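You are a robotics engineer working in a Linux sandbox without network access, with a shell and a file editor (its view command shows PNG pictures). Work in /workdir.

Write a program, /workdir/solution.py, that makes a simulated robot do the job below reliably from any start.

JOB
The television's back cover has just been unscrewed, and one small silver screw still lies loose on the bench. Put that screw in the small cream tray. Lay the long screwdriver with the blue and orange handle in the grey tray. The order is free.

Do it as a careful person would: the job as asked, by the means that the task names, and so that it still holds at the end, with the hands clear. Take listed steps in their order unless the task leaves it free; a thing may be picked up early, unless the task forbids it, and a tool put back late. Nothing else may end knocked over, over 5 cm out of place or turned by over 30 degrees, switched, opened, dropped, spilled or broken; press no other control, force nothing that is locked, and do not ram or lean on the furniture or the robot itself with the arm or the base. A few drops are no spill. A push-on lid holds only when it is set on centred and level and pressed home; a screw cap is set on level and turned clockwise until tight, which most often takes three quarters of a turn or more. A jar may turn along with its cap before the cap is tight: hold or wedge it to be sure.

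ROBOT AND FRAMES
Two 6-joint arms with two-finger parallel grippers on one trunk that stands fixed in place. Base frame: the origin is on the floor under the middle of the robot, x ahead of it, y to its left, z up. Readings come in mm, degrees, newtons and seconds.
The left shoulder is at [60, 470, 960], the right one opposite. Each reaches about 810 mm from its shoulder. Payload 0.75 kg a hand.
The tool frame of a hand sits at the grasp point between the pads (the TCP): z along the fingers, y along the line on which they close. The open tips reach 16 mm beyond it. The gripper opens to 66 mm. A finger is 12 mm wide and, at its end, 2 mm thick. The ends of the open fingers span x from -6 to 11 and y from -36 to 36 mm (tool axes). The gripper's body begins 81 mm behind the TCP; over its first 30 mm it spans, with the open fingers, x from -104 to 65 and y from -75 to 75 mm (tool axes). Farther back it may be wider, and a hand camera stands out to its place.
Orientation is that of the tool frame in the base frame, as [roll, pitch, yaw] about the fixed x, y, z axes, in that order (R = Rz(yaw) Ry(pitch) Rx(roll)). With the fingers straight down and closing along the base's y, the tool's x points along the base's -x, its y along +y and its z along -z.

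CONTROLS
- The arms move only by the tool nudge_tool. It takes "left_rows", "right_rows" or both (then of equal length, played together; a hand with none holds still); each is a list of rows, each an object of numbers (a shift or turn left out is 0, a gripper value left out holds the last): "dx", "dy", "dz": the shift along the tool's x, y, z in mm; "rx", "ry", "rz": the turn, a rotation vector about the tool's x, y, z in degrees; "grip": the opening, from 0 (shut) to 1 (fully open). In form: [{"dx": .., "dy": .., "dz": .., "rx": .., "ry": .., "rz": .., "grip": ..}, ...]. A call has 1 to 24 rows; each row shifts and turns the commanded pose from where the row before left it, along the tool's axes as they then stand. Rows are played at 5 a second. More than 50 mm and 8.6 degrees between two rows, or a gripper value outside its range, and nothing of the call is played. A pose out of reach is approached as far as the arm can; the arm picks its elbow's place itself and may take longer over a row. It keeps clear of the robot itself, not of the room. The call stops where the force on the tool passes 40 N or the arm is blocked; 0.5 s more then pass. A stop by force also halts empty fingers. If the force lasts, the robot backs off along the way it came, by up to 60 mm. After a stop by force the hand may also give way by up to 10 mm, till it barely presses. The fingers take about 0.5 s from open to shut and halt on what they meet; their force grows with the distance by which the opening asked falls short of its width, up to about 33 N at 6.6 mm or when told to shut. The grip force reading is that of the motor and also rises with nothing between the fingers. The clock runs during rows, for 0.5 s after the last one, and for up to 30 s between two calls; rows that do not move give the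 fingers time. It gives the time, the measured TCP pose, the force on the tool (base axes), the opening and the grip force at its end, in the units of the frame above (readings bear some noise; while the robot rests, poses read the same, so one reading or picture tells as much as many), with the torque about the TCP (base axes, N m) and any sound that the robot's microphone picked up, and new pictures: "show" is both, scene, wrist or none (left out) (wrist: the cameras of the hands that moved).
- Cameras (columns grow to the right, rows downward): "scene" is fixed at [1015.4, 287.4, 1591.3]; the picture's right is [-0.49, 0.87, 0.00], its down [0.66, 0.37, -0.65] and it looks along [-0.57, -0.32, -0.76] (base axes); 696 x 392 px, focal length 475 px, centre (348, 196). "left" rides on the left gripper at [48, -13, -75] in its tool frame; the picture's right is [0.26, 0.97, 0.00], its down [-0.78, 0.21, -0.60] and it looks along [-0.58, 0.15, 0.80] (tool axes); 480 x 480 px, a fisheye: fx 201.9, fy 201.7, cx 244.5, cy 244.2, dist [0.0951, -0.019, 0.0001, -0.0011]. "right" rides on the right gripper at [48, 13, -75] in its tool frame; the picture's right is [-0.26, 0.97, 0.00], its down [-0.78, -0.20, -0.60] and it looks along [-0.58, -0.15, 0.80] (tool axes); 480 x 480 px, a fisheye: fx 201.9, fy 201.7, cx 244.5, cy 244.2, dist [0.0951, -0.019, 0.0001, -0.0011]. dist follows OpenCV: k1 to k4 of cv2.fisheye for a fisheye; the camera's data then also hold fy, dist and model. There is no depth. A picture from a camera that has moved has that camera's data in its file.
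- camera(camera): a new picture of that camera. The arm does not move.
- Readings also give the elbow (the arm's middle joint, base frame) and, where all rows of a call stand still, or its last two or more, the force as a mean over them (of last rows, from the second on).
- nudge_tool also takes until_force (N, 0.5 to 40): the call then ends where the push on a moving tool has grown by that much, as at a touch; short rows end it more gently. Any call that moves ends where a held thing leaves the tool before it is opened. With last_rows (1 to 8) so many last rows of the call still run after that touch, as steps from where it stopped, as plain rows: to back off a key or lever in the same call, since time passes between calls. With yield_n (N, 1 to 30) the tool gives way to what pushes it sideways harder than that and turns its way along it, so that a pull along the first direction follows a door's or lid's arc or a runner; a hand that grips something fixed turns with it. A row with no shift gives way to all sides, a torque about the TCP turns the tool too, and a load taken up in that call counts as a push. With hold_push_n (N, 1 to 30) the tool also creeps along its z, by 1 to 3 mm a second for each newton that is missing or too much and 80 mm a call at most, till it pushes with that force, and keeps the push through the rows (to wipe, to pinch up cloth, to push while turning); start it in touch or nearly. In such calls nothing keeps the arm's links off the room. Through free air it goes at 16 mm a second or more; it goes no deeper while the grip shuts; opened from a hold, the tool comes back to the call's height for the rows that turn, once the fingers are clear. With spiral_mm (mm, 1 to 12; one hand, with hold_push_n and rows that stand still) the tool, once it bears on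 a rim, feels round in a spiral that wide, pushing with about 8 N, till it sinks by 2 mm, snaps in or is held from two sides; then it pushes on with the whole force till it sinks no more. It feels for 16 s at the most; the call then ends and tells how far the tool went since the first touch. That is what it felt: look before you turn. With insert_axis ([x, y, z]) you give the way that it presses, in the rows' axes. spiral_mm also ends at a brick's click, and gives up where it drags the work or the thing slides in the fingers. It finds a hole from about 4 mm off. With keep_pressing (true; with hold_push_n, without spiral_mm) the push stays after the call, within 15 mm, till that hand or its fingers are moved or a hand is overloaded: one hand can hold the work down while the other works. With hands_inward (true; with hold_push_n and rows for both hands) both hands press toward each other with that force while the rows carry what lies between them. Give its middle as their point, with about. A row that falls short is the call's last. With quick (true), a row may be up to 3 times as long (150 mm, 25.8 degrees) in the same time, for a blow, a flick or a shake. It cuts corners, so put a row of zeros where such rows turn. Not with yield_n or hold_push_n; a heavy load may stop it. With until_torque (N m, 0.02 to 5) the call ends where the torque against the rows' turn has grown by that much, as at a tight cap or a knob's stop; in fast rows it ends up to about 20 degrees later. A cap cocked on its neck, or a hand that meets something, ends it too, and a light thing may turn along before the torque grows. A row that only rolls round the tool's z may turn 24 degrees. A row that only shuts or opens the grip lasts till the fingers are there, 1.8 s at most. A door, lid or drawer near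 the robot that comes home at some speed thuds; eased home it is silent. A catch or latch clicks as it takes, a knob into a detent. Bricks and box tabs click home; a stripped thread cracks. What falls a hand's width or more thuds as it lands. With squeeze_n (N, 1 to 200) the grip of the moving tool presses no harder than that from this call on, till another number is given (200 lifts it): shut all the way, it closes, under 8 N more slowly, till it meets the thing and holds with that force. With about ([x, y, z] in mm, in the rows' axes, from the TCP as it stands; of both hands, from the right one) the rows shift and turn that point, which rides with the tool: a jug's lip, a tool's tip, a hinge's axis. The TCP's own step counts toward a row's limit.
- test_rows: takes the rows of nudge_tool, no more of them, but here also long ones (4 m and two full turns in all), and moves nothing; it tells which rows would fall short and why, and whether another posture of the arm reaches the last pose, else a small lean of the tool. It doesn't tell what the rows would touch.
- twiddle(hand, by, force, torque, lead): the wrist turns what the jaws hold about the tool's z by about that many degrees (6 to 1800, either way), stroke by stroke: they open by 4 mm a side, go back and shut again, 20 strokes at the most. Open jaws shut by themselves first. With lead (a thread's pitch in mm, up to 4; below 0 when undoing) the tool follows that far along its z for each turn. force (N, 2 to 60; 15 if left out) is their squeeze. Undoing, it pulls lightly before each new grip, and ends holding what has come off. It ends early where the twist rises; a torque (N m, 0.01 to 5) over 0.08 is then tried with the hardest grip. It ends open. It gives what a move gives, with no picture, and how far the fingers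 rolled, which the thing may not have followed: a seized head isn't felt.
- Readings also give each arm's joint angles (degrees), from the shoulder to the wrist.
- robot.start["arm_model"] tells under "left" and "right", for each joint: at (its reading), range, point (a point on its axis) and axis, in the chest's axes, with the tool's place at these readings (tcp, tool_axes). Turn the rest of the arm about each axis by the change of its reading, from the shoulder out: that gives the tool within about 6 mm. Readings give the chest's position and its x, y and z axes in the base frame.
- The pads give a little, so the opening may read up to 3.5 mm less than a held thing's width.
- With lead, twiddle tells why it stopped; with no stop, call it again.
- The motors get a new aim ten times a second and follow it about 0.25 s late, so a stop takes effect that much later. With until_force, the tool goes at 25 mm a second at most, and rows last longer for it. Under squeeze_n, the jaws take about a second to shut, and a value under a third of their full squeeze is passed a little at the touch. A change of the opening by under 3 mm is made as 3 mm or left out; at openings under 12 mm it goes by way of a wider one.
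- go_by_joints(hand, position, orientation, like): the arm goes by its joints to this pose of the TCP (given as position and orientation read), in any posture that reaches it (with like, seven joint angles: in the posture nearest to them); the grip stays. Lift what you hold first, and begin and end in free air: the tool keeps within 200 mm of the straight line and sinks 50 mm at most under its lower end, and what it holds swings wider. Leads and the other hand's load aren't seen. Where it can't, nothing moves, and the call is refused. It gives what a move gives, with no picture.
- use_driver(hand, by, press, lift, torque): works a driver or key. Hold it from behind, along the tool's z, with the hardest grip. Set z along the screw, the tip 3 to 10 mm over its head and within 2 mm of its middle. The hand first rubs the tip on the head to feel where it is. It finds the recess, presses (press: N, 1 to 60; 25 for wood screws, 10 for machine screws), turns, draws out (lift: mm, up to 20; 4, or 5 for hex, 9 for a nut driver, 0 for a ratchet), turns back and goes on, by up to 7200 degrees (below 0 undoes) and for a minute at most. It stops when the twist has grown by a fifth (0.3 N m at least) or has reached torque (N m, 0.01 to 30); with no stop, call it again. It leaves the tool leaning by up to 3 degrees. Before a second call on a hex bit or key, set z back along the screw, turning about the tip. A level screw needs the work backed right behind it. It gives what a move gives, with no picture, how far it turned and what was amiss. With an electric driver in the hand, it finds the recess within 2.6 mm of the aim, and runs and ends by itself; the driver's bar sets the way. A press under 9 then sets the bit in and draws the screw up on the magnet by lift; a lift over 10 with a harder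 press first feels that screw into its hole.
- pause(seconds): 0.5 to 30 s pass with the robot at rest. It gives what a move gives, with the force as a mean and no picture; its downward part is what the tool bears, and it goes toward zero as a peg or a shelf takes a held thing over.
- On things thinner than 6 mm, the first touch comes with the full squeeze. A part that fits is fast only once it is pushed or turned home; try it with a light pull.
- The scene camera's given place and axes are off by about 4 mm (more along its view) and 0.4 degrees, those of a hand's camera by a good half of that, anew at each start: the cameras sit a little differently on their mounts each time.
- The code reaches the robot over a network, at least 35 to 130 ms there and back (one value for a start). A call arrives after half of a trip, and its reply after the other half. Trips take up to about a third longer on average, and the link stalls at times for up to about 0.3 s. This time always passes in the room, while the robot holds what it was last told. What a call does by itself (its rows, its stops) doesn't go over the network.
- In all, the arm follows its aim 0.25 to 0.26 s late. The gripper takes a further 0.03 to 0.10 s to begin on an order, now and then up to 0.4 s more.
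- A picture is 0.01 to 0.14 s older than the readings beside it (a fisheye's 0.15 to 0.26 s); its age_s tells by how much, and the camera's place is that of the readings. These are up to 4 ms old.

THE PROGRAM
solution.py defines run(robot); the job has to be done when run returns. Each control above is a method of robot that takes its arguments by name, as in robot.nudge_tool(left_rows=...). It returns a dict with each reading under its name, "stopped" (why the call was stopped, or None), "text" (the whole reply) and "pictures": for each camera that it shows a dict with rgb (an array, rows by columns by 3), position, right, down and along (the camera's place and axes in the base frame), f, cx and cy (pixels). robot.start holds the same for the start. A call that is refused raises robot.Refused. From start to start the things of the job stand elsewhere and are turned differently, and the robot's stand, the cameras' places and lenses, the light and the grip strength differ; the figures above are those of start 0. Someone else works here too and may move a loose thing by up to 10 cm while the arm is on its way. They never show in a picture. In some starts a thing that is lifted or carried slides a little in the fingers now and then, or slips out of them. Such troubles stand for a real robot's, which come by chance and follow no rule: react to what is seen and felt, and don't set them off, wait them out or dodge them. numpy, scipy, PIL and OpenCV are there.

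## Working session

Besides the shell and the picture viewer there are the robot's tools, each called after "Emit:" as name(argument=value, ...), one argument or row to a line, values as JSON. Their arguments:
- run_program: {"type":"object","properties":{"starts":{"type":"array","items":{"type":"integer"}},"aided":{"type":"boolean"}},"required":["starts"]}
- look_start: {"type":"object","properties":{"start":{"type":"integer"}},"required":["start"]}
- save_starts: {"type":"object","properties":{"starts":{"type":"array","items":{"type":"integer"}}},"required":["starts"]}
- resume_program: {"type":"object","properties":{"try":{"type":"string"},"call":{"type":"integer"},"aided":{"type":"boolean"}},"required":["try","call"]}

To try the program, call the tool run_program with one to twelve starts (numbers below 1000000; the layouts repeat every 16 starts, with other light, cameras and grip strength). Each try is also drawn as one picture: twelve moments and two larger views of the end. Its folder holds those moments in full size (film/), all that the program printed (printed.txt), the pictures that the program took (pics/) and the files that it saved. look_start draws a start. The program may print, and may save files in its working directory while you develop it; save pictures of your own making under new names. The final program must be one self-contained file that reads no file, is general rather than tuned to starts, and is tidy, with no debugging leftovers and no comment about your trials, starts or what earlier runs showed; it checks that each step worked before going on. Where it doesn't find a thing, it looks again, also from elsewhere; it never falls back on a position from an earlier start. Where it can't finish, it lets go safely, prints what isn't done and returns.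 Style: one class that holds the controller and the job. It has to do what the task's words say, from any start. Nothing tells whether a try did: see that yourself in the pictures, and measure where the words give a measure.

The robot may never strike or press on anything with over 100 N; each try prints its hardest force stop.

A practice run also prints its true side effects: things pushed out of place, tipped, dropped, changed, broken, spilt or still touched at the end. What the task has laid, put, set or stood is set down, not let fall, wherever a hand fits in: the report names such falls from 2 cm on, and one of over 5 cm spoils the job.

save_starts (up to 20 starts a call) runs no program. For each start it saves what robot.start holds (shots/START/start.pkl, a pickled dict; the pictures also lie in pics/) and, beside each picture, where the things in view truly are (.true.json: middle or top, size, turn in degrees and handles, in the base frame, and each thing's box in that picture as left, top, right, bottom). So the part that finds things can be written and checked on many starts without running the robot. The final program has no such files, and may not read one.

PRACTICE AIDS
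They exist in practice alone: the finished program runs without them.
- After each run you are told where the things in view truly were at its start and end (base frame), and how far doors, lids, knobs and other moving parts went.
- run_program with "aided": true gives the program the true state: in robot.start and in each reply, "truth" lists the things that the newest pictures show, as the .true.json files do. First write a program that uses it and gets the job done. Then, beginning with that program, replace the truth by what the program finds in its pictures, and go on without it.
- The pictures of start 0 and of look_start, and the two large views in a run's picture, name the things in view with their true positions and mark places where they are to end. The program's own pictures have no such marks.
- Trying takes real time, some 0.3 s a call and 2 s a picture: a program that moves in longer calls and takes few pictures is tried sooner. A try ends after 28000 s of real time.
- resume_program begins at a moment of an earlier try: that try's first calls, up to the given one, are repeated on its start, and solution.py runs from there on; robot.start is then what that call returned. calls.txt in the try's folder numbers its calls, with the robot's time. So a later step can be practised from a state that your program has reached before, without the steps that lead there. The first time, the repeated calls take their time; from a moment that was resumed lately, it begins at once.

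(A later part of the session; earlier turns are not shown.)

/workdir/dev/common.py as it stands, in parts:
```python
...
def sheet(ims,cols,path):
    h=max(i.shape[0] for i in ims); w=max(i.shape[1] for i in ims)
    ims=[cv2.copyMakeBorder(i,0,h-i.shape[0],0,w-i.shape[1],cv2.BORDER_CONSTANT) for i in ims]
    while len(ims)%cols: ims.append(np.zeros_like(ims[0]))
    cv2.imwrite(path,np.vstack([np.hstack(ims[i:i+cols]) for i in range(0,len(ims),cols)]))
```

Emit:
run_program(
  starts=[1],
  aided=true,
)

```text
start 1: the program ran to its end; ended at 47 s after 40 calls; force stops 0; side effects: none; picture: runs/002_start1/film.png
truly, at the start (base frame, mm): cover screw middle [407.0, 413.0, 723.0], turned -129.0 degrees; screw tray top [230.0, 354.0, 722.0], turned 55.0 degrees; cross-head screwdriver middle [362.0, -39.0, 733.0], turned 114.0 degrees; scrap tray top [420.0, -380.0, 722.0], turned -90.0 degrees; television back cover middle [641.0, 103.0, 933.0], turned -59.0 degrees; screw tray middle [230.0, 354.0, 729.0], turned 55.0 degrees; blue mains tester middle [465.0, 524.0, 727.0], turned -87.0 degrees; tube television middle [641.0, 103.0, 878.0], turned -59.0 degrees; yellow notebook cover middle [589.0, 568.0, 728.0], turned to -0.0 degrees (shut 0.0, open 180.0); yellow notebook middle [589.0, 567.0, 725.0], turned -80.0 degrees; scrap tray middle [420.0, -380.0, 745.0], turned -90.0 degrees
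truly, at the end (base frame, mm): cover screw middle [407.0, 413.0, 723.0], turned -130.0 degrees; cross-head screwdriver middle [362.0, -39.0, 733.0], turned 114.0 degrees; scrap tray top [420.0, -380.0, 722.0], turned -90.0 degrees; scrap tray middle [420.0, -380.0, 745.0], turned -90.0 degrees; blue mains tester middle [465.0, 524.0, 727.0], turned -87.0 degrees; screw tray middle [230.0, 354.0, 729.0], turned 55.0 degrees; yellow notebook cover middle [589.0, 568.0, 728.0], turned to -0.0 degrees (shut 0.0, open 180.0); yellow notebook middle [589.0, 567.0, 725.0], turned -80.0 degrees; power supply board middle [592.0, -470.0, 727.0], turned -169.0 degrees; multimeter dial middle [481.0, -613.0, 753.0], turned to 0.0 degrees (shut 0.0, open 340.0); dark green circuit board middle [572.0, -521.0, 722.0], turned 147.0 degrees; black multimeter middle [485.0, -608.0, 735.0], turned -142.0 degrees; black test lead middle [439.0, -619.0, 727.0]; black lead plug middle [443.0, -643.0, 751.0], turned -142.0 degrees; red battery middle [635.0, -281.0, 725.0], turned 73.0 degrees; blue notebook middle [556.0, 685.0, 722.0], turned -72.0 degrees
truly, parts that move: yellow notebook cover turns from 0 (shut) to 180 (open) degrees: -0 at the start, -0 to -0 on the way, -0 at the end; blue notebook cover turns from 0 (shut) to 180 (open) degrees: -0 at the start, -0 to -0 on the way, -0 at the end; timer start key slides from 0 (shut) to 2 (open) mm: -0 at the start, -0 to -0 on the way, -0 at the end; multimeter dial turns from 0 (shut) to 340 (open) degrees: 0 at the start, 0 to 0 on the way, 0 at the end
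  6.4] rot [-0.3 -0.5  0.2] F [-5.1, 0.4, 8.3] w 20.2 0.1 None
z726 t 21.5 cmd [407. 413. 726.] err [ 2.1 -1.7  9.2] rot [-0.3 -0.5  0.2] F [-11.9, 2.4, 17.1] w 20.2 0.5 None
up t 22.9 cmd [407. 413. 800.] err [-3.6 -0.8 -7.7] rot [-0.1  1.2  0.1] F [2.9, -1.9, -9.6] w 19.8 0.1 None
x+2 t 23.9 cmd [409. 413. 800.] err [-4.7 -0.6 -6.6] rot [-0.1  1.1  0.2] F [-1.8, -1.1, -8.0] w 19.8 0.0 None
x+2 t 24.9 cmd [411. 413. 800.] err [-2.7 -1.1 -4.4] rot [-0.2  0.7  0.2] F [-4.1, -0.2, -6.6] w 19.8 0.0 None
x+2 t 25.9 cmd [413. 413. 800.] err [-2.8 -1.2 -3. ] rot [-0.2  0.5  0.2] F [-5.0, -0.4, -4.2] w 19.8 0.1 None
x+2 t 27.0 cmd [415. 413. 800.] err [-2.2 -1.5 -1.5] rot [-0.3  0.3  0.2] F [-7.2, 0.2, -3.4] w 19.8 0.2 None
x-2 t 28.0 cmd [413. 413. 800.] err [ 0.  -1.5 -1.4] rot [-0.3  0.3  0.3] F [2.7, -1.2, -1.9] w 19.8 0.0 None
x-2 t 29.0 cmd [411. 413. 800.] err [-0.1 -1.3 -2.4] rot [-0.2  0.5  0.3] F [9.8, -1.2, -4.0] w 19.8 0.1 None
x-2 t 30.0 cmd [409. 413. 800.] err [-0.3 -0.8 -3.8] rot [-0.2  0.7  0.3] F [11.4, -1.3, -4.2] w 19.8 0.1 None
x-2 t 31.0 cmd [407. 413. 800.] err [-1.2 -0.4 -5.7] rot [-0.2  1.   0.3] F [12.5, -1.1, -4.6] w 19.8 0.0 None
y+2 t 32.0 cmd [407. 415. 800.] err [-1.9 -2.2 -5.6] rot [-0.1  1.   0.2] F [12.7, -3.1, -6.8] w 19.8 0.0 None
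y+2 t 33.0 cmd [407. 417. 800.] err [-1.8 -2.6 -5.5] rot [-0.2  1.   0.2] F [13.2, -2.4, -6.6] w 19.8 0.0 None
y+2 t 34.0 cmd [407. 419. 800.] err [-1.7 -2.3 -5.6] rot [-0.2  1.   0.2] F [9.3, -2.2, -6.6] w 19.8 0.1 None
y+2 t 35.0 cmd [407. 421. 800.] err [-1.5 -2.4 -5.5] rot [-0.2  1.   0.2] F [8.7, -2.2, -6.6] w 19.8 0.1 None
y-2 t 36.1 cmd [407. 419. 800.] err [-1.5 -0.4 -5.4] rot [-0.2  1.   0.2] F [9.0, -1.4, -7.5] w 19.8 0.0 None
y-2 t 37.1 cmd [407. 417. 800.] err [-1.7  0.3 -5.1] rot [-0.2  1.   0.1] F [5.1, 0.6, -6.8] w 19.8 0.0 None
y-2 t 38.1 cmd [407. 415. 800.] err [-2.1  0.5 -5.2] rot [-0.2  0.9  0.1] F [3.6, 0.1, -4.2] w 19.8 0.0 None
y-2 t 39.1 cmd [407. 413. 800.] err [-2.   0.6 -5.2] rot [-0.2  0.9  0.1] F [6.4, 0.7, -4.9] w 19.8 0.0 None
r920 t 40.5 cmd [ 342. -109.  920.] err [-0.6  1.1 -4.9] rot [-0.6  0.5 -0.2] F [8.5, 13.2, 1.8] w 65.9 0.0 None
r850 t 43.1 cmd [ 342. -109.  850.] err [0.9 1.7 7.7] rot [ 0.9 -0.5  0.1] F [2.2, 1.5, 5.7] w 65.9 0.1 None
r850 t 44.5 cmd [ 342. -109.  920.] err [ -1.7  -2.4 -11.8] rot [-0.9  0.9  0.1] F [-1.1, -1.3, -8.9] w 65.9 0.0 None
rtray t 47.4 cmd [ 400. -380.  900.] err [-0.8  3.7 -5.5] rot [0.5 1.  0. ] F [13.0, 5.1, -0.7] w 65.9 0.1 None
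```

```bash
cd /workdir/runs/002_start1; ls . pics film; head -c 7000 printed.txt | tail -c 5200; cd /workdir/dev; python3 -c "
from common import *
L=pickle.load(open('../runs/002_start1/log.pkl','rb'))
ims=[]
for tag,r in L[1:]:
    for c,p in r.get('pictures',{}).items():
        if c=='scene': continue
        im=np.ascontiguousarray(p['rgb'][:,:,::-1]); cv2.putText(im,tag,(5,25),0,0.7,(0,255,255),2); ims.append(im)
sheet(ims,4,'../pics/a.png')
"
```

```text
.:
calls.txt
film
film.png
log.pkl
pics
printed.txt
solution.py

film:
00_0s.png
01_5s.png
02_11s.png
03_16s.png
04_21s.png
05_27s.png
06_27s.png
07_32s.png
08_37s.png
09_43s.png
10_47s.png
11_47s.png

pics:
000_left.json
000_left.png
000_right.json
000_right.png
000_scene.json
000_scene.png
001_left.json
001_left.png
003_left.json
003_left.png
004_left.json
004_left.png
006_left.json
006_left.png
007_left.json
007_left.png
008_left.json
008_left.png
009_left.json
009_left.png
015_left.json
015_left.png
022_left.json
022_left.png
044_right.json
044_right.png
045_right.json
045_right.png
048_right.json
048_right.png
048_scene.json
048_scene.png
2.1]
left_torque: [0.19, 0.37, -0.01]
left_gripper_width: 65.9
left_gripper_force: 0.0
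left_joint angles: [10.4, 2.8, 0.0, 119.9, 0.1, 58.4, 10.4]
left_elbow: [132.9, 457.0, 1256.9]
right_position: [282.2, -65.3, 923.1]
right_orientation: [-179.4, -0.4, -180.0]
right_force: [3.5, 8.1, 2.4]
right_torque: [-0.38, 0.12, -0.01]
right_gripper_width: 65.9
right_gripper_force: 0.1
right_joint angles: [61.2, 24.1, 0.0, 82.8, 0.1, 73.9, 61.1]
right_elbow: [144.9, -315.0, 1210.1]
left joints allow a turn about the tool's z of: [180.0, -160.0]
chest position: [-0.1, -0.1, 960.0]
chest axes: [[1.0, 0.0, 0.0], [0.0, 1.0, 0.0], [0.0, 0.0, 1.0]]
dict_keys(['stopped', 'text', 't', 'left_position', 'left_orientation', 'left_force', 'left_torque', 'left_gripper_width', 'left_gripper_force', 'left_joint angles', 'left_elbow', 'right_position', 'right_orientation', 'right_force', 'right_torque', 'right_gripper_width', 'right_gripper_force', 'right_joint angles', 'right_elbow', "left joints allow a turn about the tool's z of", 'chest position', 'chest axes', 'truth', 'pictures'])
same t 2.8 cmd [377. 413. 900.] err [-0.1 -1.4 -4.9] rot [ 0.1  1.  -0. ] F [13.8, -4.0, -2.3] w 65.9 0.1 None
830 t 4.2 cmd [377. 413. 830.] err [ 3.1 -2.1  6.8] rot [-0.3 -0.8 -0. ] F [1.7, -1.7, 5.8] w 65.9 0.0 None
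830x t 5.5 cmd [417. 413. 830.] err [ 0.3 -2.   4.3] rot [-0.3 -0.5 -0. ] F [-12.6, 1.5, 1.0] w 65.9 0.1 None
830y t 6.7 cmd [417. 453. 830.] err [ 2.9 -3.2  3.5] rot [-0.3 -0.3 -0.1] F [4.4, -1.2, 1.8] w 65.9 0.0 None
780 t 8.1 cmd [407. 413. 780.] err [ 5.5 -1.9  5.7] rot [-0.3 -0.7 -0. ] F [1.9, 1.4, 4.8] w 25.9 0.1 None
780shut t 9.3 cmd [407. 413. 780.] err [ 4.8 -2.5  4.8] rot [-0.5 -0.7  0.1] F [2.8, -0.8, 5.1] w 0.0 16.2 None
760 t 10.3 cmd [407. 413. 760.] err [ 3.4 -2.2  5.7] rot [-0.4 -0.7  0.1] F [-0.2, 1.0, 6.6] w 19.8 0.1 None
z756 t 11.4 cmd [407. 413. 756.] err [ 3.4 -2.   5.9] rot [-0.4 -0.6  0.1] F [-1.2, 0.3, 7.1] w 19.8 0.0 None
z753 t 12.4 cmd [407. 413. 753.] err [ 3.2 -2.1  5.5] rot [-0.3 -0.6  0.1] F [-1.3, 0.5, 6.7] w 19.8 0.0 None
z750 t 13.4 cmd [407. 413. 750.] err [ 3.4 -2.1  4.8] rot [-0.4 -0.6  0.1] F [-0.9, -0.3, 6.5] w 19.8 0.0 None
z747 t 14.4 cmd [407. 413. 747.] err [ 3.1 -2.2  4.6] rot [-0.3 -0.6  0.1] F [-1.0, 0.3, 5.8] w 19.8 0.1 None
z744 t 15.4 cmd [407. 413. 744.] err [ 2.3 -1.9  4.5] rot [-0.3 -0.4  0.1] F [-3.8, 0.9, 6.6] w 19.8 0.2 None
z741 t 16.4 cmd [407. 413. 741.] err [ 2.4 -1.9  5.3] rot [-0.3 -0.4  0.2] F [-4.2, 0.2, 7.4] w 19.8 0.0 None
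z738 t 17.4 cmd [407. 413. 738.] err [ 2.6 -1.9  5.8] rot [-0.3 -0.5  0.2] F [-4.1, -0.1, 6.5] w 19.8 0.1 None
z735 t 18.5 cmd [407. 413. 735.] err [ 2.8 -1.8  5.8] rot [-0.3 -0.6  0.2] F [-2.5, -0.8, 6.7] w 19.8 0.1 None
z732 t 19.5 cmd [407. 413. 732.] err [ 2.  -2.   5.9] rot [-0.3 -0.5  0.1] F [-4.4, 0.2, 6.4] w 19.8 0.1 None
z729 t 20.5 cmd [407. 413. 729.] err [ 1.9 -1.7  6.4] rot [-0.3 -0.5  0.2] F [-5.1, 0.4, 8.3] w 20.2 0.1 None
z726 t 21.5 cmd [407. 413. 726.] err [ 2.1 -1.7  9.2] rot [-0.3 -0.5  0.2] F [-11.9, 2.4, 17.1] w 20.2 0.5 None
up t 22.9 cmd [407. 413. 800.] err [-3.6 -0.8 -7.7] rot [-0.1  1.2  0.1] F [2.9, -1.9, -9.6] w 19.8 0.1 None
x+2 t 23.9 cmd [409. 413. 800.] err [-4.7 -0.6 -6.6] rot [-0.1  1.1  0.2] F [-1.8, -1.1, -8.0] w 19.8 0.0 None
x+2 t 24.9 cmd [411. 413. 800.] err [-2.7 -1.1 -4.4] rot [-0.2  0.7  0.2] F [-4.1, -0.2, -6.6] w 19.8 0.0 None
x+2 t 25.9 cmd [413. 413. 800.] err [-2.8 -1.2 -3. ] rot [-0.2  0.5  0.2] F [-5.0, -0.4, -4.2] w 19.8 0.1 None
x+2 t 27.0 cmd [415. 413. 800.] err [-2.2 -1.5 -1.5] rot [-0.3  0.3  0.2] F [-7.2, 0.2, -3.4] w 19.8 0.2 None
x-2 t 28.0 cmd [413. 413. 800.] err [ 0.  -1.5 -1.4] rot [-0.3  0.3  0.3] F [2.7, -1.2, -1.9] w 19.8 0.0 None
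x-2 t 29.0 cmd [411. 413. 800.] err [-0.1 -1.3 -2.4] rot [-0.2  0.5  0.3] F [9.8, -1.2, -4.0] w 19.8 0.1 None
x-2 t 30.0 cmd [409. 413. 800.] err [-0.3 -0.8 -3.8] rot [-0.2  0.7  0.3] F [11.4, -1.3, -4.2] w 19.8 0.1 None
x-2 t 31.0 cmd [407. 413. 800.] err [-1.2 -0.4 -5.7] rot [-0.2  1.   0.3] F [12.5, -1.1, -4.6] w 19.8 0.0 None
y+2 t 32.0 cmd [407. 415. 800.] err [-1.9 -2.2 -5.6] rot [-0.1  1.   0.2] F [12.7, -3.1, -6.8] w 19.8 0.0 None
y+2 t 33.0 cmd [407. 417. 800.] err [-1.8 -2.6 -5.5] rot [-0.2  1.   0.2] F [13.2, -2.4, -6.6] w 19.8 0.0 None
y+2 t 34.0 cmd [407. 419. 800.] err [-1.7 -2.3 -5.6] rot [-0.2  1.   0.2] F [9.3, -2.2, -6.6] w 19.8 0.1 None
y+2 t 35.0 cmd [407. 421. 800.] err [-1.5 -2.4 -5.5] rot [-0.2  1.   0.2] F [8.7, -2.2, -6.6] w 19.8 0.1 None
y-2 t 36.1 cmd [407. 419. 800.] err [-1.5 -0.4 -5.4] rot [-0.2  1.   0.2] F [9.0, -1.4, -7.5] w 19.8 0.0 None
y-2 t 37.1 cmd [407. 417. 800.] err [-1.7  0.3 -5.1] rot [-0.2  1.   0.1] F [5.1, 0.6, -6.8] w 19.8 0.0 None
y-2 t 38.1 cmd [407. 415. 800.] err [-2.1  0.5 -5.2] rot [-0.2  0.9  0.1] F [3.6, 0.1, -4.2] w 19.8 0.0 None
y-2 t 39.1 cmd [407. 413. 800.] err [-2.   0.6 -5.2] rot [-0.2  0.9  0.1] F [6.4, 0.7, -4.9] w 19.8 0.0 None
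r920 t 40.5 cmd [ 342. -109.  920.] err [-0.6  1.1 -4.9] rot [-0.6  0.5 -0.2] F [8.5, 13.2, 1.8] w 65.9 0.0 None
r850 t 43.1 cmd [ 342. -109.  850.] err [0.9 1.7 7.7] rot [ 0.9 -0.5  0.1] F [2.2, 1.5, 5.7] w 65.9 0.1 None
r850 t 44.5 cmd [ 342. -109.  920.] err [ -1.7  
```

View /workdir/pics/a.png

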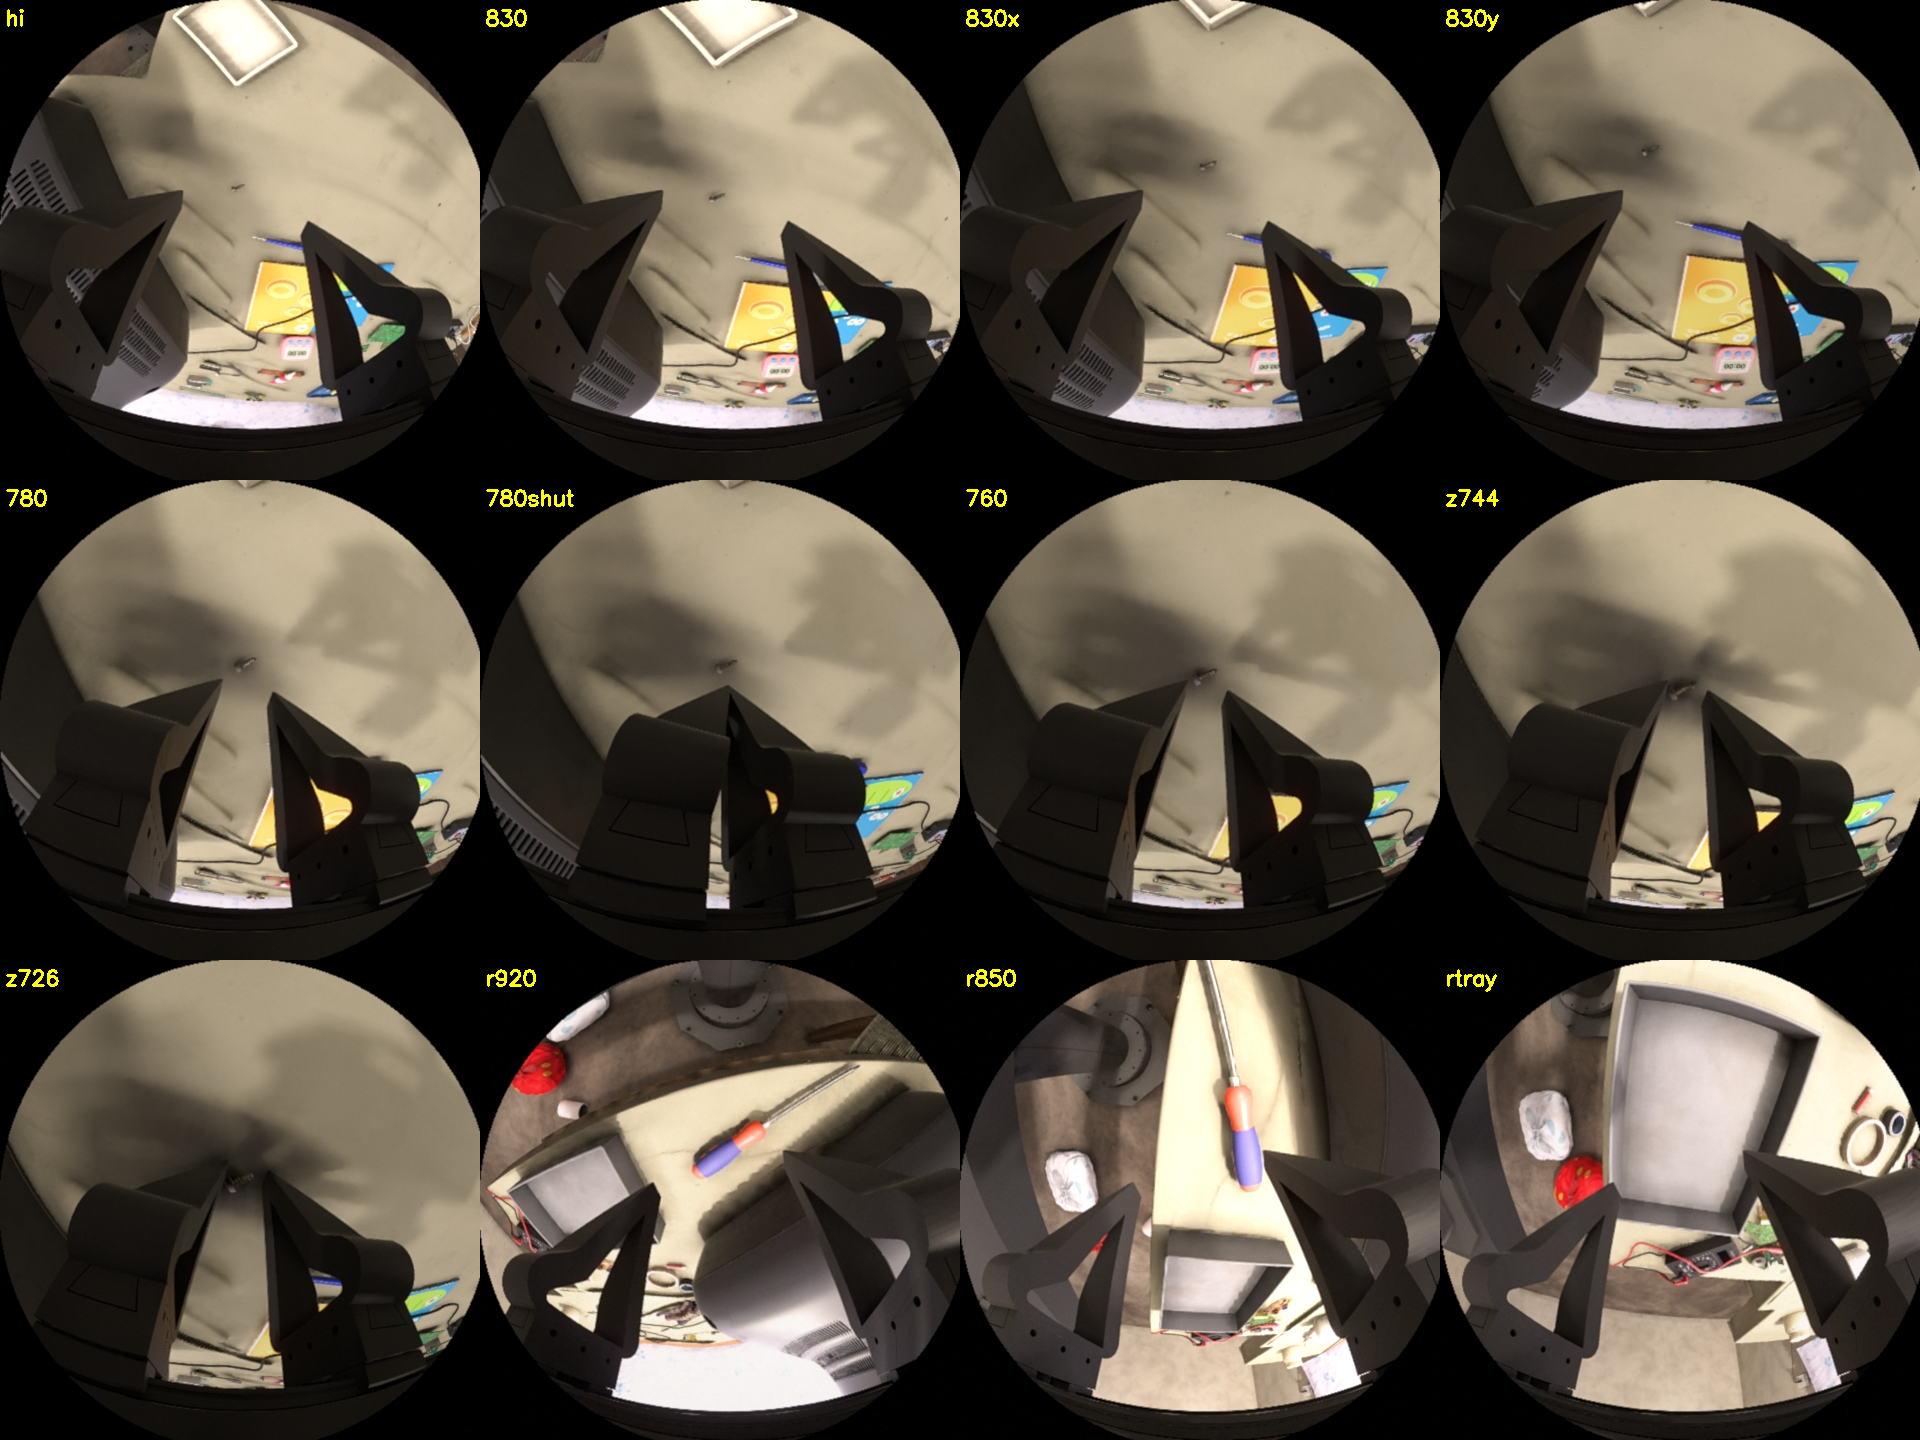

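```bash
cd /workdir/dev; head -12 ../runs/002_start1/calls.txt | cut -c1-200; python3 -c "
from common import *
L=pickle.load(open('../runs/002_start1/log.pkl','rb'))
ims=[]
at={'hi':(237,187),'830':(236,197),'830x':(248,165),'830y':(210,150),'780':(245,185),'760':(245,195),'z744':(242,208),'z726':(240,222)}
for tag,r in L[1:]:
    if tag in at:
        p=r['pictures']['left']; u,v=at[tag]
        im=np.ascontiguousarray(p['rgb'][v-32:v+32,u-32:u+32,::-1]); im=cv2.resize(im,None,fx=5,fy=5,interpolation=cv2.INTER_CUBIC); im=np.clip(im*1.4,0,255).astype(np.uint8); cv2.putText(im,tag,(5,25),0,0.7,(0,255,255),2); ims.append(im)
sheet(ims,4,'../pics/a.png')
"
```

```text
1 1.8 s nudge_tool
2 2.8 s nudge_tool
3 4.2 s nudge_tool
4 5.5 s nudge_tool
5 6.7 s nudge_tool
6 8.1 s nudge_tool
7 9.3 s nudge_tool
8 10.3 s nudge_tool
9 11.4 s nudge_tool
10 12.4 s nudge_tool
11 13.4 s nudge_tool
12 14.4 s nudge_tool
```

View /workdir/pics/a.png

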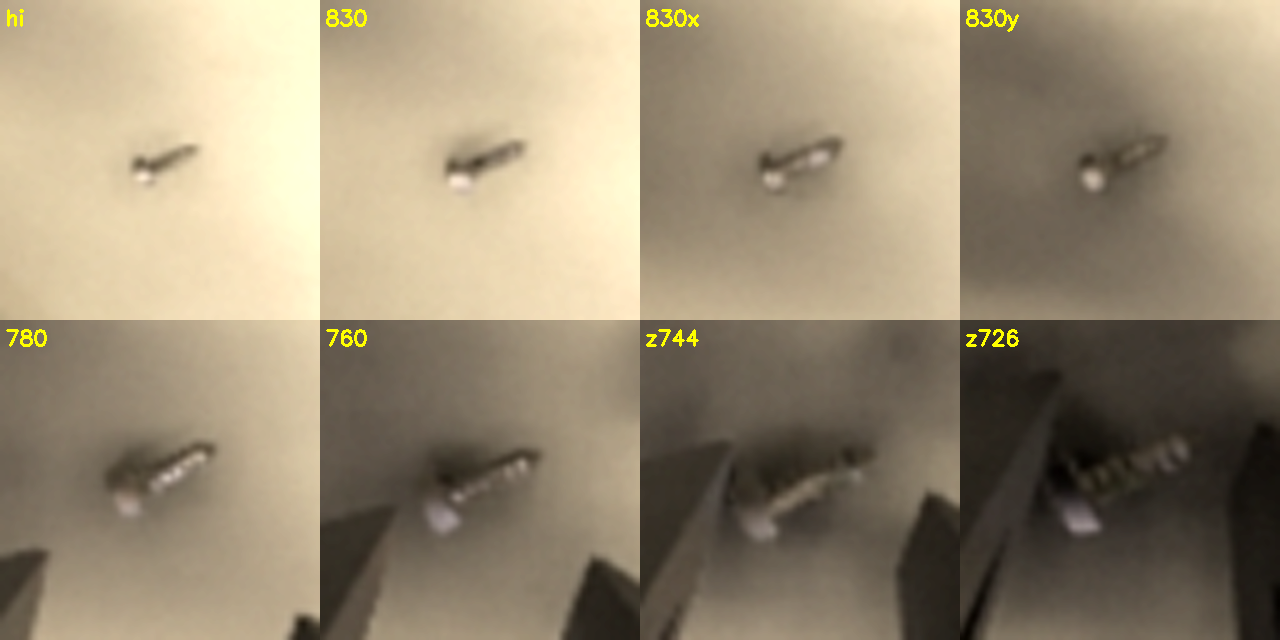

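```bash
cd /workdir; df -h . | tail -1; cat > dev/expbase.py <<'E'
import numpy as np, pickle, cv2
from scipy.spatial.transform import Rotation as Rot
DOWN=np.diag([-1.,1,-1])
def rz(a): return Rot.from_euler('z',a,degrees=True).as_matrix()
def wrap(a,p=360): return (a+p/2)%p-p/2
class X:
    def __init__(s,robot):
        s.r=robot; s.log=[]; s.T={}; s.out=open('trace.txt','w')
        s.note('start',robot.start)
        s.cmd={h:s.pose(h) for h in ('left','right')}
    def note(s,tag,r):
        s.last=r; q=dict(r); q['pictures']={c:dict(p,rgb=cv2.imencode('.png',p['rgb'])[1]) for c,p in (r.get('pictures') or {}).items()}
        s.log.append((tag,q))
        for t in r.get('truth',[]):
            k=t['name']+('_top' if 'top' in t else '')
            if k in s.T and 'centre' in t and np.linalg.norm(np.subtract(t['centre'],s.T[k]['centre']))>5: print(tag,'moved',k,s.T[k]['centre'],s.T[k].get('yaw'),t['centre'],t.get('yaw'),t.get('tilt'),file=s.out)
            s.T[k]=t
    def pose(s,h,r=None):
        r=r or s.last
        return np.array(r[h+'_position'],float),Rot.from_euler('xyz',r[h+'_orientation'],degrees=True).as_matrix()
    def rows(s,h,p,R,step=30,n=None):
        p0,R0=s.cmd[h]; rv=Rot.from_matrix(R0.T@R).as_rotvec(degrees=True)
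        n=n or max(1,int(np.ceil(np.linalg.norm(p-p0)/step)),int(np.ceil(np.linalg.norm(rv)/8)))
        out=[]
        for i in range(n):
            Ri=R0@Rot.from_rotvec(rv*i/n,degrees=True).as_matrix(); d=Ri.T@(p-p0)/n
            out.append(dict(zip(['dx','dy','dz','rx','ry','rz'],map(float,[*d,*(rv/n)]))))
        return out
    def go(s,h,p=None,R=None,grip=None,step=30,still=1,tag='',n=None,**k):
        p=s.cmd[h][0] if p is None else np.array(p,float); R=s.cmd[h][1] if R is None else R
        rows=s.rows(h,p,R,step,n)+[{'dx':0.} for _ in range(still)]
        if grip is not None: rows[0]['grip']=grip
        while len(rows)>24:
            s.r.nudge_tool(**{h+'_rows':rows[:20]}); rows=rows[20:]
        r=s.r.nudge_tool(**{h+'_rows':rows},**k); s.note(tag,r); s.cmd[h]=(p,R)
        q,Q=s.pose(h)
        print(tag,'t',r['t'],'at',q.round(1),'err',(q-p).round(1),'rot',Rot.from_matrix(Q@R.T).as_rotvec(degrees=True).round(1),'F',r[h+'_force'],'w',r[h+'_gripper_width'],r[h+'_gripper_force'],r['stopped'],file=s.out)
        if r['stopped']: print(tag,r['stopped']); s.cmd[h]=(q,Q)
        return r
    def to(s,h,p,tag='',**k):
        return s.go(h,s.cmd[h][0]+np.array(p,float)-s.pose(h)[0],tag=tag,**k)
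    def touch(s,h,zmin,lagmax=2.0,tag='touch'):
        lag0=s.pose(h)[0][2]-s.cmd[h][0][2]
        while s.pose(h)[0][2]>zmin:
            s.go(h,s.cmd[h][0]-[0,0,2],tag=tag,still=0)
            lag=s.pose(h)[0][2]-s.cmd[h][0][2]
            if lag-lag0>lagmax: return True
            lag0=min(lag,lag0+0.3)
    def save(s): pickle.dump(s.log,open('log.pkl','wb')); s.out.close()
E
cat dev/expbase.py - > solution.py <<'E'
def screw(x):
    h='left'; tr=lambda:np.array(x.T['screw tray']['centre'])
    t=tr()
    x.go(h,[t[0]+50,t[1]+20,900],DOWN,show='both',tag='Lsurvey1')
    x.go(h,[t[0]+170,t[1]+60,880],DOWN,show='wrist',tag='Lsurvey2')
    sc=lambda:np.array(x.T['cover screw']['centre'])
    c=sc(); psi=wrap(x.T['cover screw']['yaw'],180)
    x.go(h,[c[0],c[1],820],rz(psi)@DOWN,grip=0.4,show='wrist',tag='screw820')
    c=sc(); psi=wrap(x.T['cover screw']['yaw'],180)
    x.to(h,[c[0],c[1],785],R=rz(psi)@DOWN,show='wrist',tag='screw785')
    c=sc(); x.to(h,[c[0],c[1],762],show='wrist',tag='screw762')
    c=sc(); x.to(h,[c[0],c[1],745],tag='screw745',step=8)
    x.touch(h,725)
    x.go(h,show='wrist',tag='screwdown')
    x.go(h,grip=0,tag='shut',still=2)
    p=x.pose(h)[0]
    x.go(h,[p[0],p[1],780],step=12,show='wrist',tag='screwup')
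    t=tr(); x.go(h,[t[0]+20,t[1],790],DOWN,step=20,show='wrist',tag='creamover')
    t=tr(); x.to(h,[t[0],t[1],765],step=10,show='wrist',tag='creamlow')
    x.to(h,[t[0],t[1],746],step=8); x.touch(h,730)
    x.go(h,grip=0.25,still=2,tag='open')
    x.go(h,[t[0]+15,t[1],830],step=15,show='wrist',tag='creamafter')
    x.go(h,[t[0]+50,t[1],950],grip=1,tag='park')
def driver(x):
    h='right'; N='cross-head screwdriver'
    def g():
        t=x.T[N]; a=np.radians(t['yaw']); return np.array(t['centre'])-60*np.array([np.cos(a),np.sin(a),0]),t['yaw']
    def pl():
        t=x.T['scrap tray_top']; psi=wrap(t['yaw']+33-90,180)+90; a=np.radians(psi); return np.array(t['top'])-56*np.array([np.cos(a),np.sin(a),0]),psi
    c,psi=g()
    x.go(h,[c[0]-50,c[1]-20,940],DOWN,show='wrist',tag='Rsurvey1')
    t,tp=pl()
    x.go(h,[t[0],t[1]+60,930],rz(90)@DOWN,show='wrist',tag='tray930')
    x.go(h,[t[0],t[1],860],rz(tp)@DOWN,show='wrist',tag='tray860')
    c,psi=g()
    x.go(h,[c[0]-20,c[1],880],rz(psi)@DOWN,show='wrist',tag='drv880')
    c,psi=g()
    a=np.radians(psi); R=Rot.from_rotvec(-8*np.array([np.cos(a),np.sin(a),0]),degrees=True).as_matrix()@rz(psi)@DOWN
    x.go(h,[c[0],c[1],810],R,grip=0.75,show='wrist',tag='drv810')
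    c,psi=g(); x.to(h,[c[0],c[1],775],show='wrist',tag='drv775',step=15)
    c,psi=g(); x.to(h,[c[0],c[1],750],tag='drv750',step=8)
    x.to(h,[c[0],c[1],741],tag='drv741',step=5,show='both')
    x.go(h,grip=0,still=2,tag='shut',show='wrist')
    p=x.pose(h)[0]
    x.go(h,[p[0]-5,p[1],820],step=12,show='both',tag='drvup')
    t,tp=pl(); x.go(h,[t[0],t[1],825],rz(tp-psi)@R,step=20,show='wrist',tag='greyover')
    t,tp=pl(); x.to(h,[t[0],t[1],800],step=10,show='wrist',tag='greylow')
    x.to(h,[t[0],t[1],752],step=8,tag='greylower'); x.touch(h,730)
    x.go(h,grip=0.65,still=2,tag='open',show='wrist')
    x.go(h,[t[0],t[1],880],step=15,show='both',tag='greyafter')
def run(robot):
    x=X(robot)
    try: screw(x); driver(x)
    finally: x.save()
E
cat >> dev/common.py <<'E'
import glob
def load(run):
    f=glob.glob(f'/workdir/runs/{run}*/log.pkl')[0]
    L=pickle.load(open(f,'rb'))
    for tag,r in L:
        for p in (r.get('pictures') or {}).values():
            if p['rgb'].ndim<3: p['rgb']=cv2.imdecode(p['rgb'],1)
    return L
def bgr(p,tag=None):
    im=np.ascontiguousarray(p['rgb'][:,:,::-1])
    if tag: cv2.putText(im,tag,(5,20),0,0.6,(0,255,255),2)
    return im
E
```

```text
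/dev/vda        252G  1.4G   80G   2% /
```

Emit:
run_program(
  starts=[0,1,7,14],
  aided=true,
)

```text
start 0: the program ran to its end; ended at 74 s after 53 calls; force stops 0; side effects: none; picture: runs/003_start0/film.png
truly, at the start (base frame, mm): screw tray top [355.0, 268.0, 722.0], turned 85.0 degrees; cross-head screwdriver middle [512.0, -89.0, 733.0], turned 114.0 degrees; scrap tray top [570.0, -430.0, 722.0], turned -90.0 degrees; screw tray middle [355.0, 268.0, 729.0], turned 85.0 degrees; television back cover middle [791.0, 53.0, 933.0], turned -59.0 degrees
truly, at the end (base frame, mm): cover screw middle [377.0, 284.0, 726.0], turned 68.0 degrees; screw tray top [353.0, 267.0, 722.0], turned 85.0 degrees; cross-head screwdriver middle [572.0, -425.0, 736.0], turned 122.0 degrees; scrap tray top [568.0, -431.0, 722.0], turned -90.0 degrees; scrap tray middle [568.0, -431.0, 745.0], turned -90.0 degrees; power supply board middle [742.0, -520.0, 727.0], turned -169.0 degrees; dark green circuit board middle [722.0, -571.0, 722.0], turned 147.0 degrees; multimeter dial middle [631.0, -663.0, 753.0], turned to 0.0 degrees (shut 0.0, open 340.0); black multimeter middle [635.0, -658.0, 735.0], turned -142.0 degrees; screw tray middle [353.0, 267.0, 729.0], turned 85.0 degrees; black test lead middle [589.0, -669.0, 727.0]; black lead plug middle [593.0, -693.0, 751.0], turned -142.0 degrees; red lead plug middle [605.0, -708.0, 750.0], turned -142.0 degrees; red test probe middle [787.0, -620.0, 735.0], turned -8.0 degrees; red test lead middle [562.0, -703.0, 722.0]; radio circuit board middle [759.0, -634.0, 728.0], turned -115.0 degrees
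truly, parts that move: yellow notebook cover turns from 0 (shut) to 180 (open) degrees: -0 at the start, -0 to -0 on the way, -0 at the end; blue notebook cover turns from 0 (shut) to 180 (open) degrees: -0 at the start, -0 to -0 on the way, -0 at the end; timer minute key slides from 0 (shut) to 2 (open) mm: -0 at the start, -0 to -0 on the way, -0 at the end; timer second key slides from 0 (shut) to 2 (open) mm: -0 at the start, -0 to -0 on the way, -0 at the end; multimeter dial turns from 0 (shut) to 340 (open) degrees: 0 at the start, 0 to 0 on the way, 0 at the end

start 1: the program ran to its end; ended at 71 s after 47 calls; force stops 0; side effects: none; picture: runs/003_start1/film.png
truly, at the start (base frame, mm): cover screw middle [407.0, 413.0, 723.0], turned -129.0 degrees; screw tray top [230.0, 354.0, 722.0], turned 55.0 degrees; cross-head screwdriver middle [362.0, -39.0, 733.0], turned 114.0 degrees; scrap tray top [420.0, -380.0, 722.0], turned -90.0 degrees; television back cover middle [641.0, 103.0, 933.0], turned -59.0 degrees; screw tray middle [230.0, 354.0, 729.0], turned 55.0 degrees; blue mains tester middle [465.0, 524.0, 727.0], turned -87.0 degrees; tube television middle [641.0, 103.0, 878.0], turned -59.0 degrees; yellow notebook cover middle [589.0, 568.0, 728.0], turned to -0.0 degrees (shut 0.0, open 180.0); yellow notebook middle [589.0, 567.0, 725.0], turned -80.0 degrees; scrap tray middle [420.0, -380.0, 745.0], turned -90.0 degrees
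truly, at the end (base frame, mm): cover screw middle [298.0, 394.0, 723.0], turned -25.0 degrees; screw tray top [230.0, 354.0, 722.0], turned 55.0 degrees; cross-head screwdriver middle [365.0, -41.0, 733.0], turned 115.0 degrees; scrap tray top [408.0, -390.0, 722.0], turned -91.0 degrees; scrap tray middle [408.0, -390.0, 745.0], turned -91.0 degrees; power supply board middle [592.0, -470.0, 727.0], turned -169.0 degrees; dark green circuit board middle [572.0, -521.0, 722.0], turned 147.0 degrees; multimeter dial middle [481.0, -613.0, 753.0], turned to 0.0 degrees (shut 0.0, open 340.0); black multimeter middle [485.0, -608.0, 735.0], turned -142.0 degrees; black test lead middle [439.0, -619.0, 727.0]; screw tray middle [230.0, 354.0, 729.0], turned 55.0 degrees; red test probe middle [637.0, -570.0, 735.0], turned -8.0 degrees; radio circuit board middle [609.0, -584.0, 728.0], turned -115.0 degrees; red test lead middle [412.0, -653.0, 722.0]; red battery middle [635.0, -281.0, 725.0], turned 73.0 degrees; black test probe middle [636.0, -592.0, 734.0], turned -34.0 degrees
truly, parts that move: yellow notebook cover turns from 0 (shut) to 180 (open) degrees: -0 at the start, -0 to -0 on the way, -0 at the end; blue notebook cover turns from 0 (shut) to 180 (open) degrees: -0 at the start, -0 to -0 on the way, -0 at the end; multimeter dial turns from 0 (shut) to 340 (open) degrees: 0 at the start, 0 to 0 on the way, 0 at the end
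creamover stopped in row 9 (left hand): the held thing left the tool; the commanded pose is now the measured one
drvup stopped in row 6 (right hand): the held thing left the tool; the commanded pose is now the measured one

start 7: the program ran to its end; ended at 74 s after 53 calls; force stops 2, the hardest at 45 N; side effects: none; picture: runs/003_start7/film.png
truly, at the start (base frame, mm): cover screw middle [357.0, 363.0, 723.0], turned -129.0 degrees; screw tray top [245.0, 444.0, 722.0], turned 171.0 degrees; cross-head screwdriver middle [312.0, -89.0, 733.0], turned 114.0 degrees; scrap tray top [370.0, -430.0, 722.0], turned -90.0 degrees; television back cover middle [591.0, 53.0, 933.0], turned -59.0 degrees; screw tray middle [245.0, 444.0, 729.0], turned 171.0 degrees; blue mains tester middle [415.0, 474.0, 727.0], turned -87.0 degrees; tube television middle [591.0, 53.0, 878.0], turned -59.0 degrees; yellow notebook cover middle [539.0, 518.0, 728.0], turned to -0.0 degrees (shut 0.0, open 180.0); yellow notebook middle [539.0, 517.0, 725.0], turned -80.0 degrees
truly, at the end (base frame, mm): cover screw middle [265.0, 459.0, 726.0], turned -110.0 degrees; screw tray top [246.0, 446.0, 722.0], turned 171.0 degrees; cross-head screwdriver middle [313.0, -92.0, 733.0], turned 114.0 degrees; scrap tray top [358.0, -440.0, 722.0], turned -91.0 degrees; scrap tray middle [358.0, -440.0, 745.0], turned -91.0 degrees; power supply board middle [542.0, -520.0, 727.0], turned -169.0 degrees; dark green circuit board middle [522.0, -571.0, 722.0], turned 147.0 degrees; multimeter dial middle [431.0, -663.0, 753.0], turned to 0.0 degrees (shut 0.0, open 340.0); screw tray middle [246.0, 446.0, 729.0], turned 171.0 degrees; black multimeter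 middle [435.0, -658.0, 735.0], turned -142.0 degrees; black test lead middle [389.0, -669.0, 727.0]; blue mains tester middle [415.0, 474.0, 727.0], turned -87.0 degrees; red test probe middle [587.0, -620.0, 735.0], turned -8.0 degrees; red test lead middle [362.0, -703.0, 722.0]; radio circuit board middle [559.0, -634.0, 728.0], turned -115.0 degrees; red battery middle [585.0, -331.0, 725.0], turned 73.0 degrees
truly, parts that move: yellow notebook cover turns from 0 (shut) to 180 (open) degrees: -0 at the start, -0 to -0 on the way, -0 at the end; blue notebook cover turns from 0 (shut) to 180 (open) degrees: -0 at the start, -0 to -0 on the way, -0 at the end; timer start key slides from 0 (shut) to 2 (open) mm: -0 at the start, -0 to -0 on the way, -0 at the end; timer minute key slides from 0 (shut) to 2 (open) mm: -0 at the start, -0 to -0 on the way, -0 at the end; multimeter dial turns from 0 (shut) to 340 (open) degrees: 0 at the start, 0 to 0 on the way, 0 at the end
touch stopped in row 1 (left hand): the force on the tool passed its limit at 42 N (the readings are from after the stop); the commanded pose is now the measured one
open stopped in row 2 (left hand): the force on the tool passed its limit at 45 N (the readings are from after the stop); the commanded pose is now the measured one
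drvup stopped in row 6 (right hand): the held thing left the tool; the commanded pose is now the measured one

start 14: the program ran to its end; ended at 71 s after 47 calls; force stops 0; side effects: none; picture: runs/003_start14/film.png
truly, at the start (base frame, mm): cover screw middle [457.0, 463.0, 723.0], turned -129.0 degrees; screw tray top [275.0, 437.0, 722.0], turned 40.0 degrees; cross-head screwdriver middle [412.0, 11.0, 733.0], turned 114.0 degrees; scrap tray top [470.0, -330.0, 722.0], turned -90.0 degrees; television back cover middle [691.0, 153.0, 933.0], turned -59.0 degrees; screw tray middle [275.0, 437.0, 729.0], turned 40.0 degrees; tube television middle [691.0, 153.0, 878.0], turned -59.0 degrees; blue mains tester middle [515.0, 574.0, 727.0], turned -87.0 degrees; yellow notebook cover middle [639.0, 618.0, 728.0], turned to -0.0 degrees (shut 0.0, open 180.0); yellow notebook middle [639.0, 617.0, 725.0], turned -80.0 degrees; scrap tray middle [470.0, -330.0, 745.0], turned -90.0 degrees
truly, at the end (base frame, mm): cover screw middle [304.0, 457.0, 726.0], turned 90.0 degrees; screw tray top [275.0, 440.0, 722.0], turned 39.0 degrees; cross-head screwdriver middle [478.0, -329.0, 736.0], turned 122.0 degrees; scrap tray top [470.0, -330.0, 722.0], turned -90.0 degrees; scrap tray middle [470.0, -330.0, 745.0], turned -90.0 degrees; power supply board middle [642.0, -420.0, 727.0], turned -169.0 degrees; dark green circuit board middle [622.0, -471.0, 722.0], turned 147.0 degrees; multimeter dial middle [531.0, -563.0, 753.0], turned to 0.0 degrees (shut 0.0, open 340.0); screw tray middle [275.0, 440.0, 729.0], turned 39.0 degrees; black multimeter middle [535.0, -558.0, 735.0], turned -142.0 degrees; black test lead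 middle [489.0, -569.0, 727.0]; red test lead middle [462.0, -603.0, 722.0]; red battery middle [685.0, -231.0, 725.0], turned 73.0 degrees; paper tape roll middle [724.0, -287.0, 726.0], turned -70.0 degrees; insulating tape roll middle [763.0, -234.0, 729.0], turned -90.0 degrees; blue mains tester middle [515.0, 574.0, 727.0], turned -87.0 degrees
truly, parts that move: yellow notebook cover turns from 0 (shut) to 180 (open) degrees: -0 at the start, -0 to -0 on the way, -0 at the end; blue notebook cover turns from 0 (shut) to 180 (open) degrees: -0 at the start, -0 to -0 on the way, -0 at the end; multimeter dial turns from 0 (shut) to 340 (open) degrees: 0 at the start, 0 to 0 on the way, 0 at the end
```

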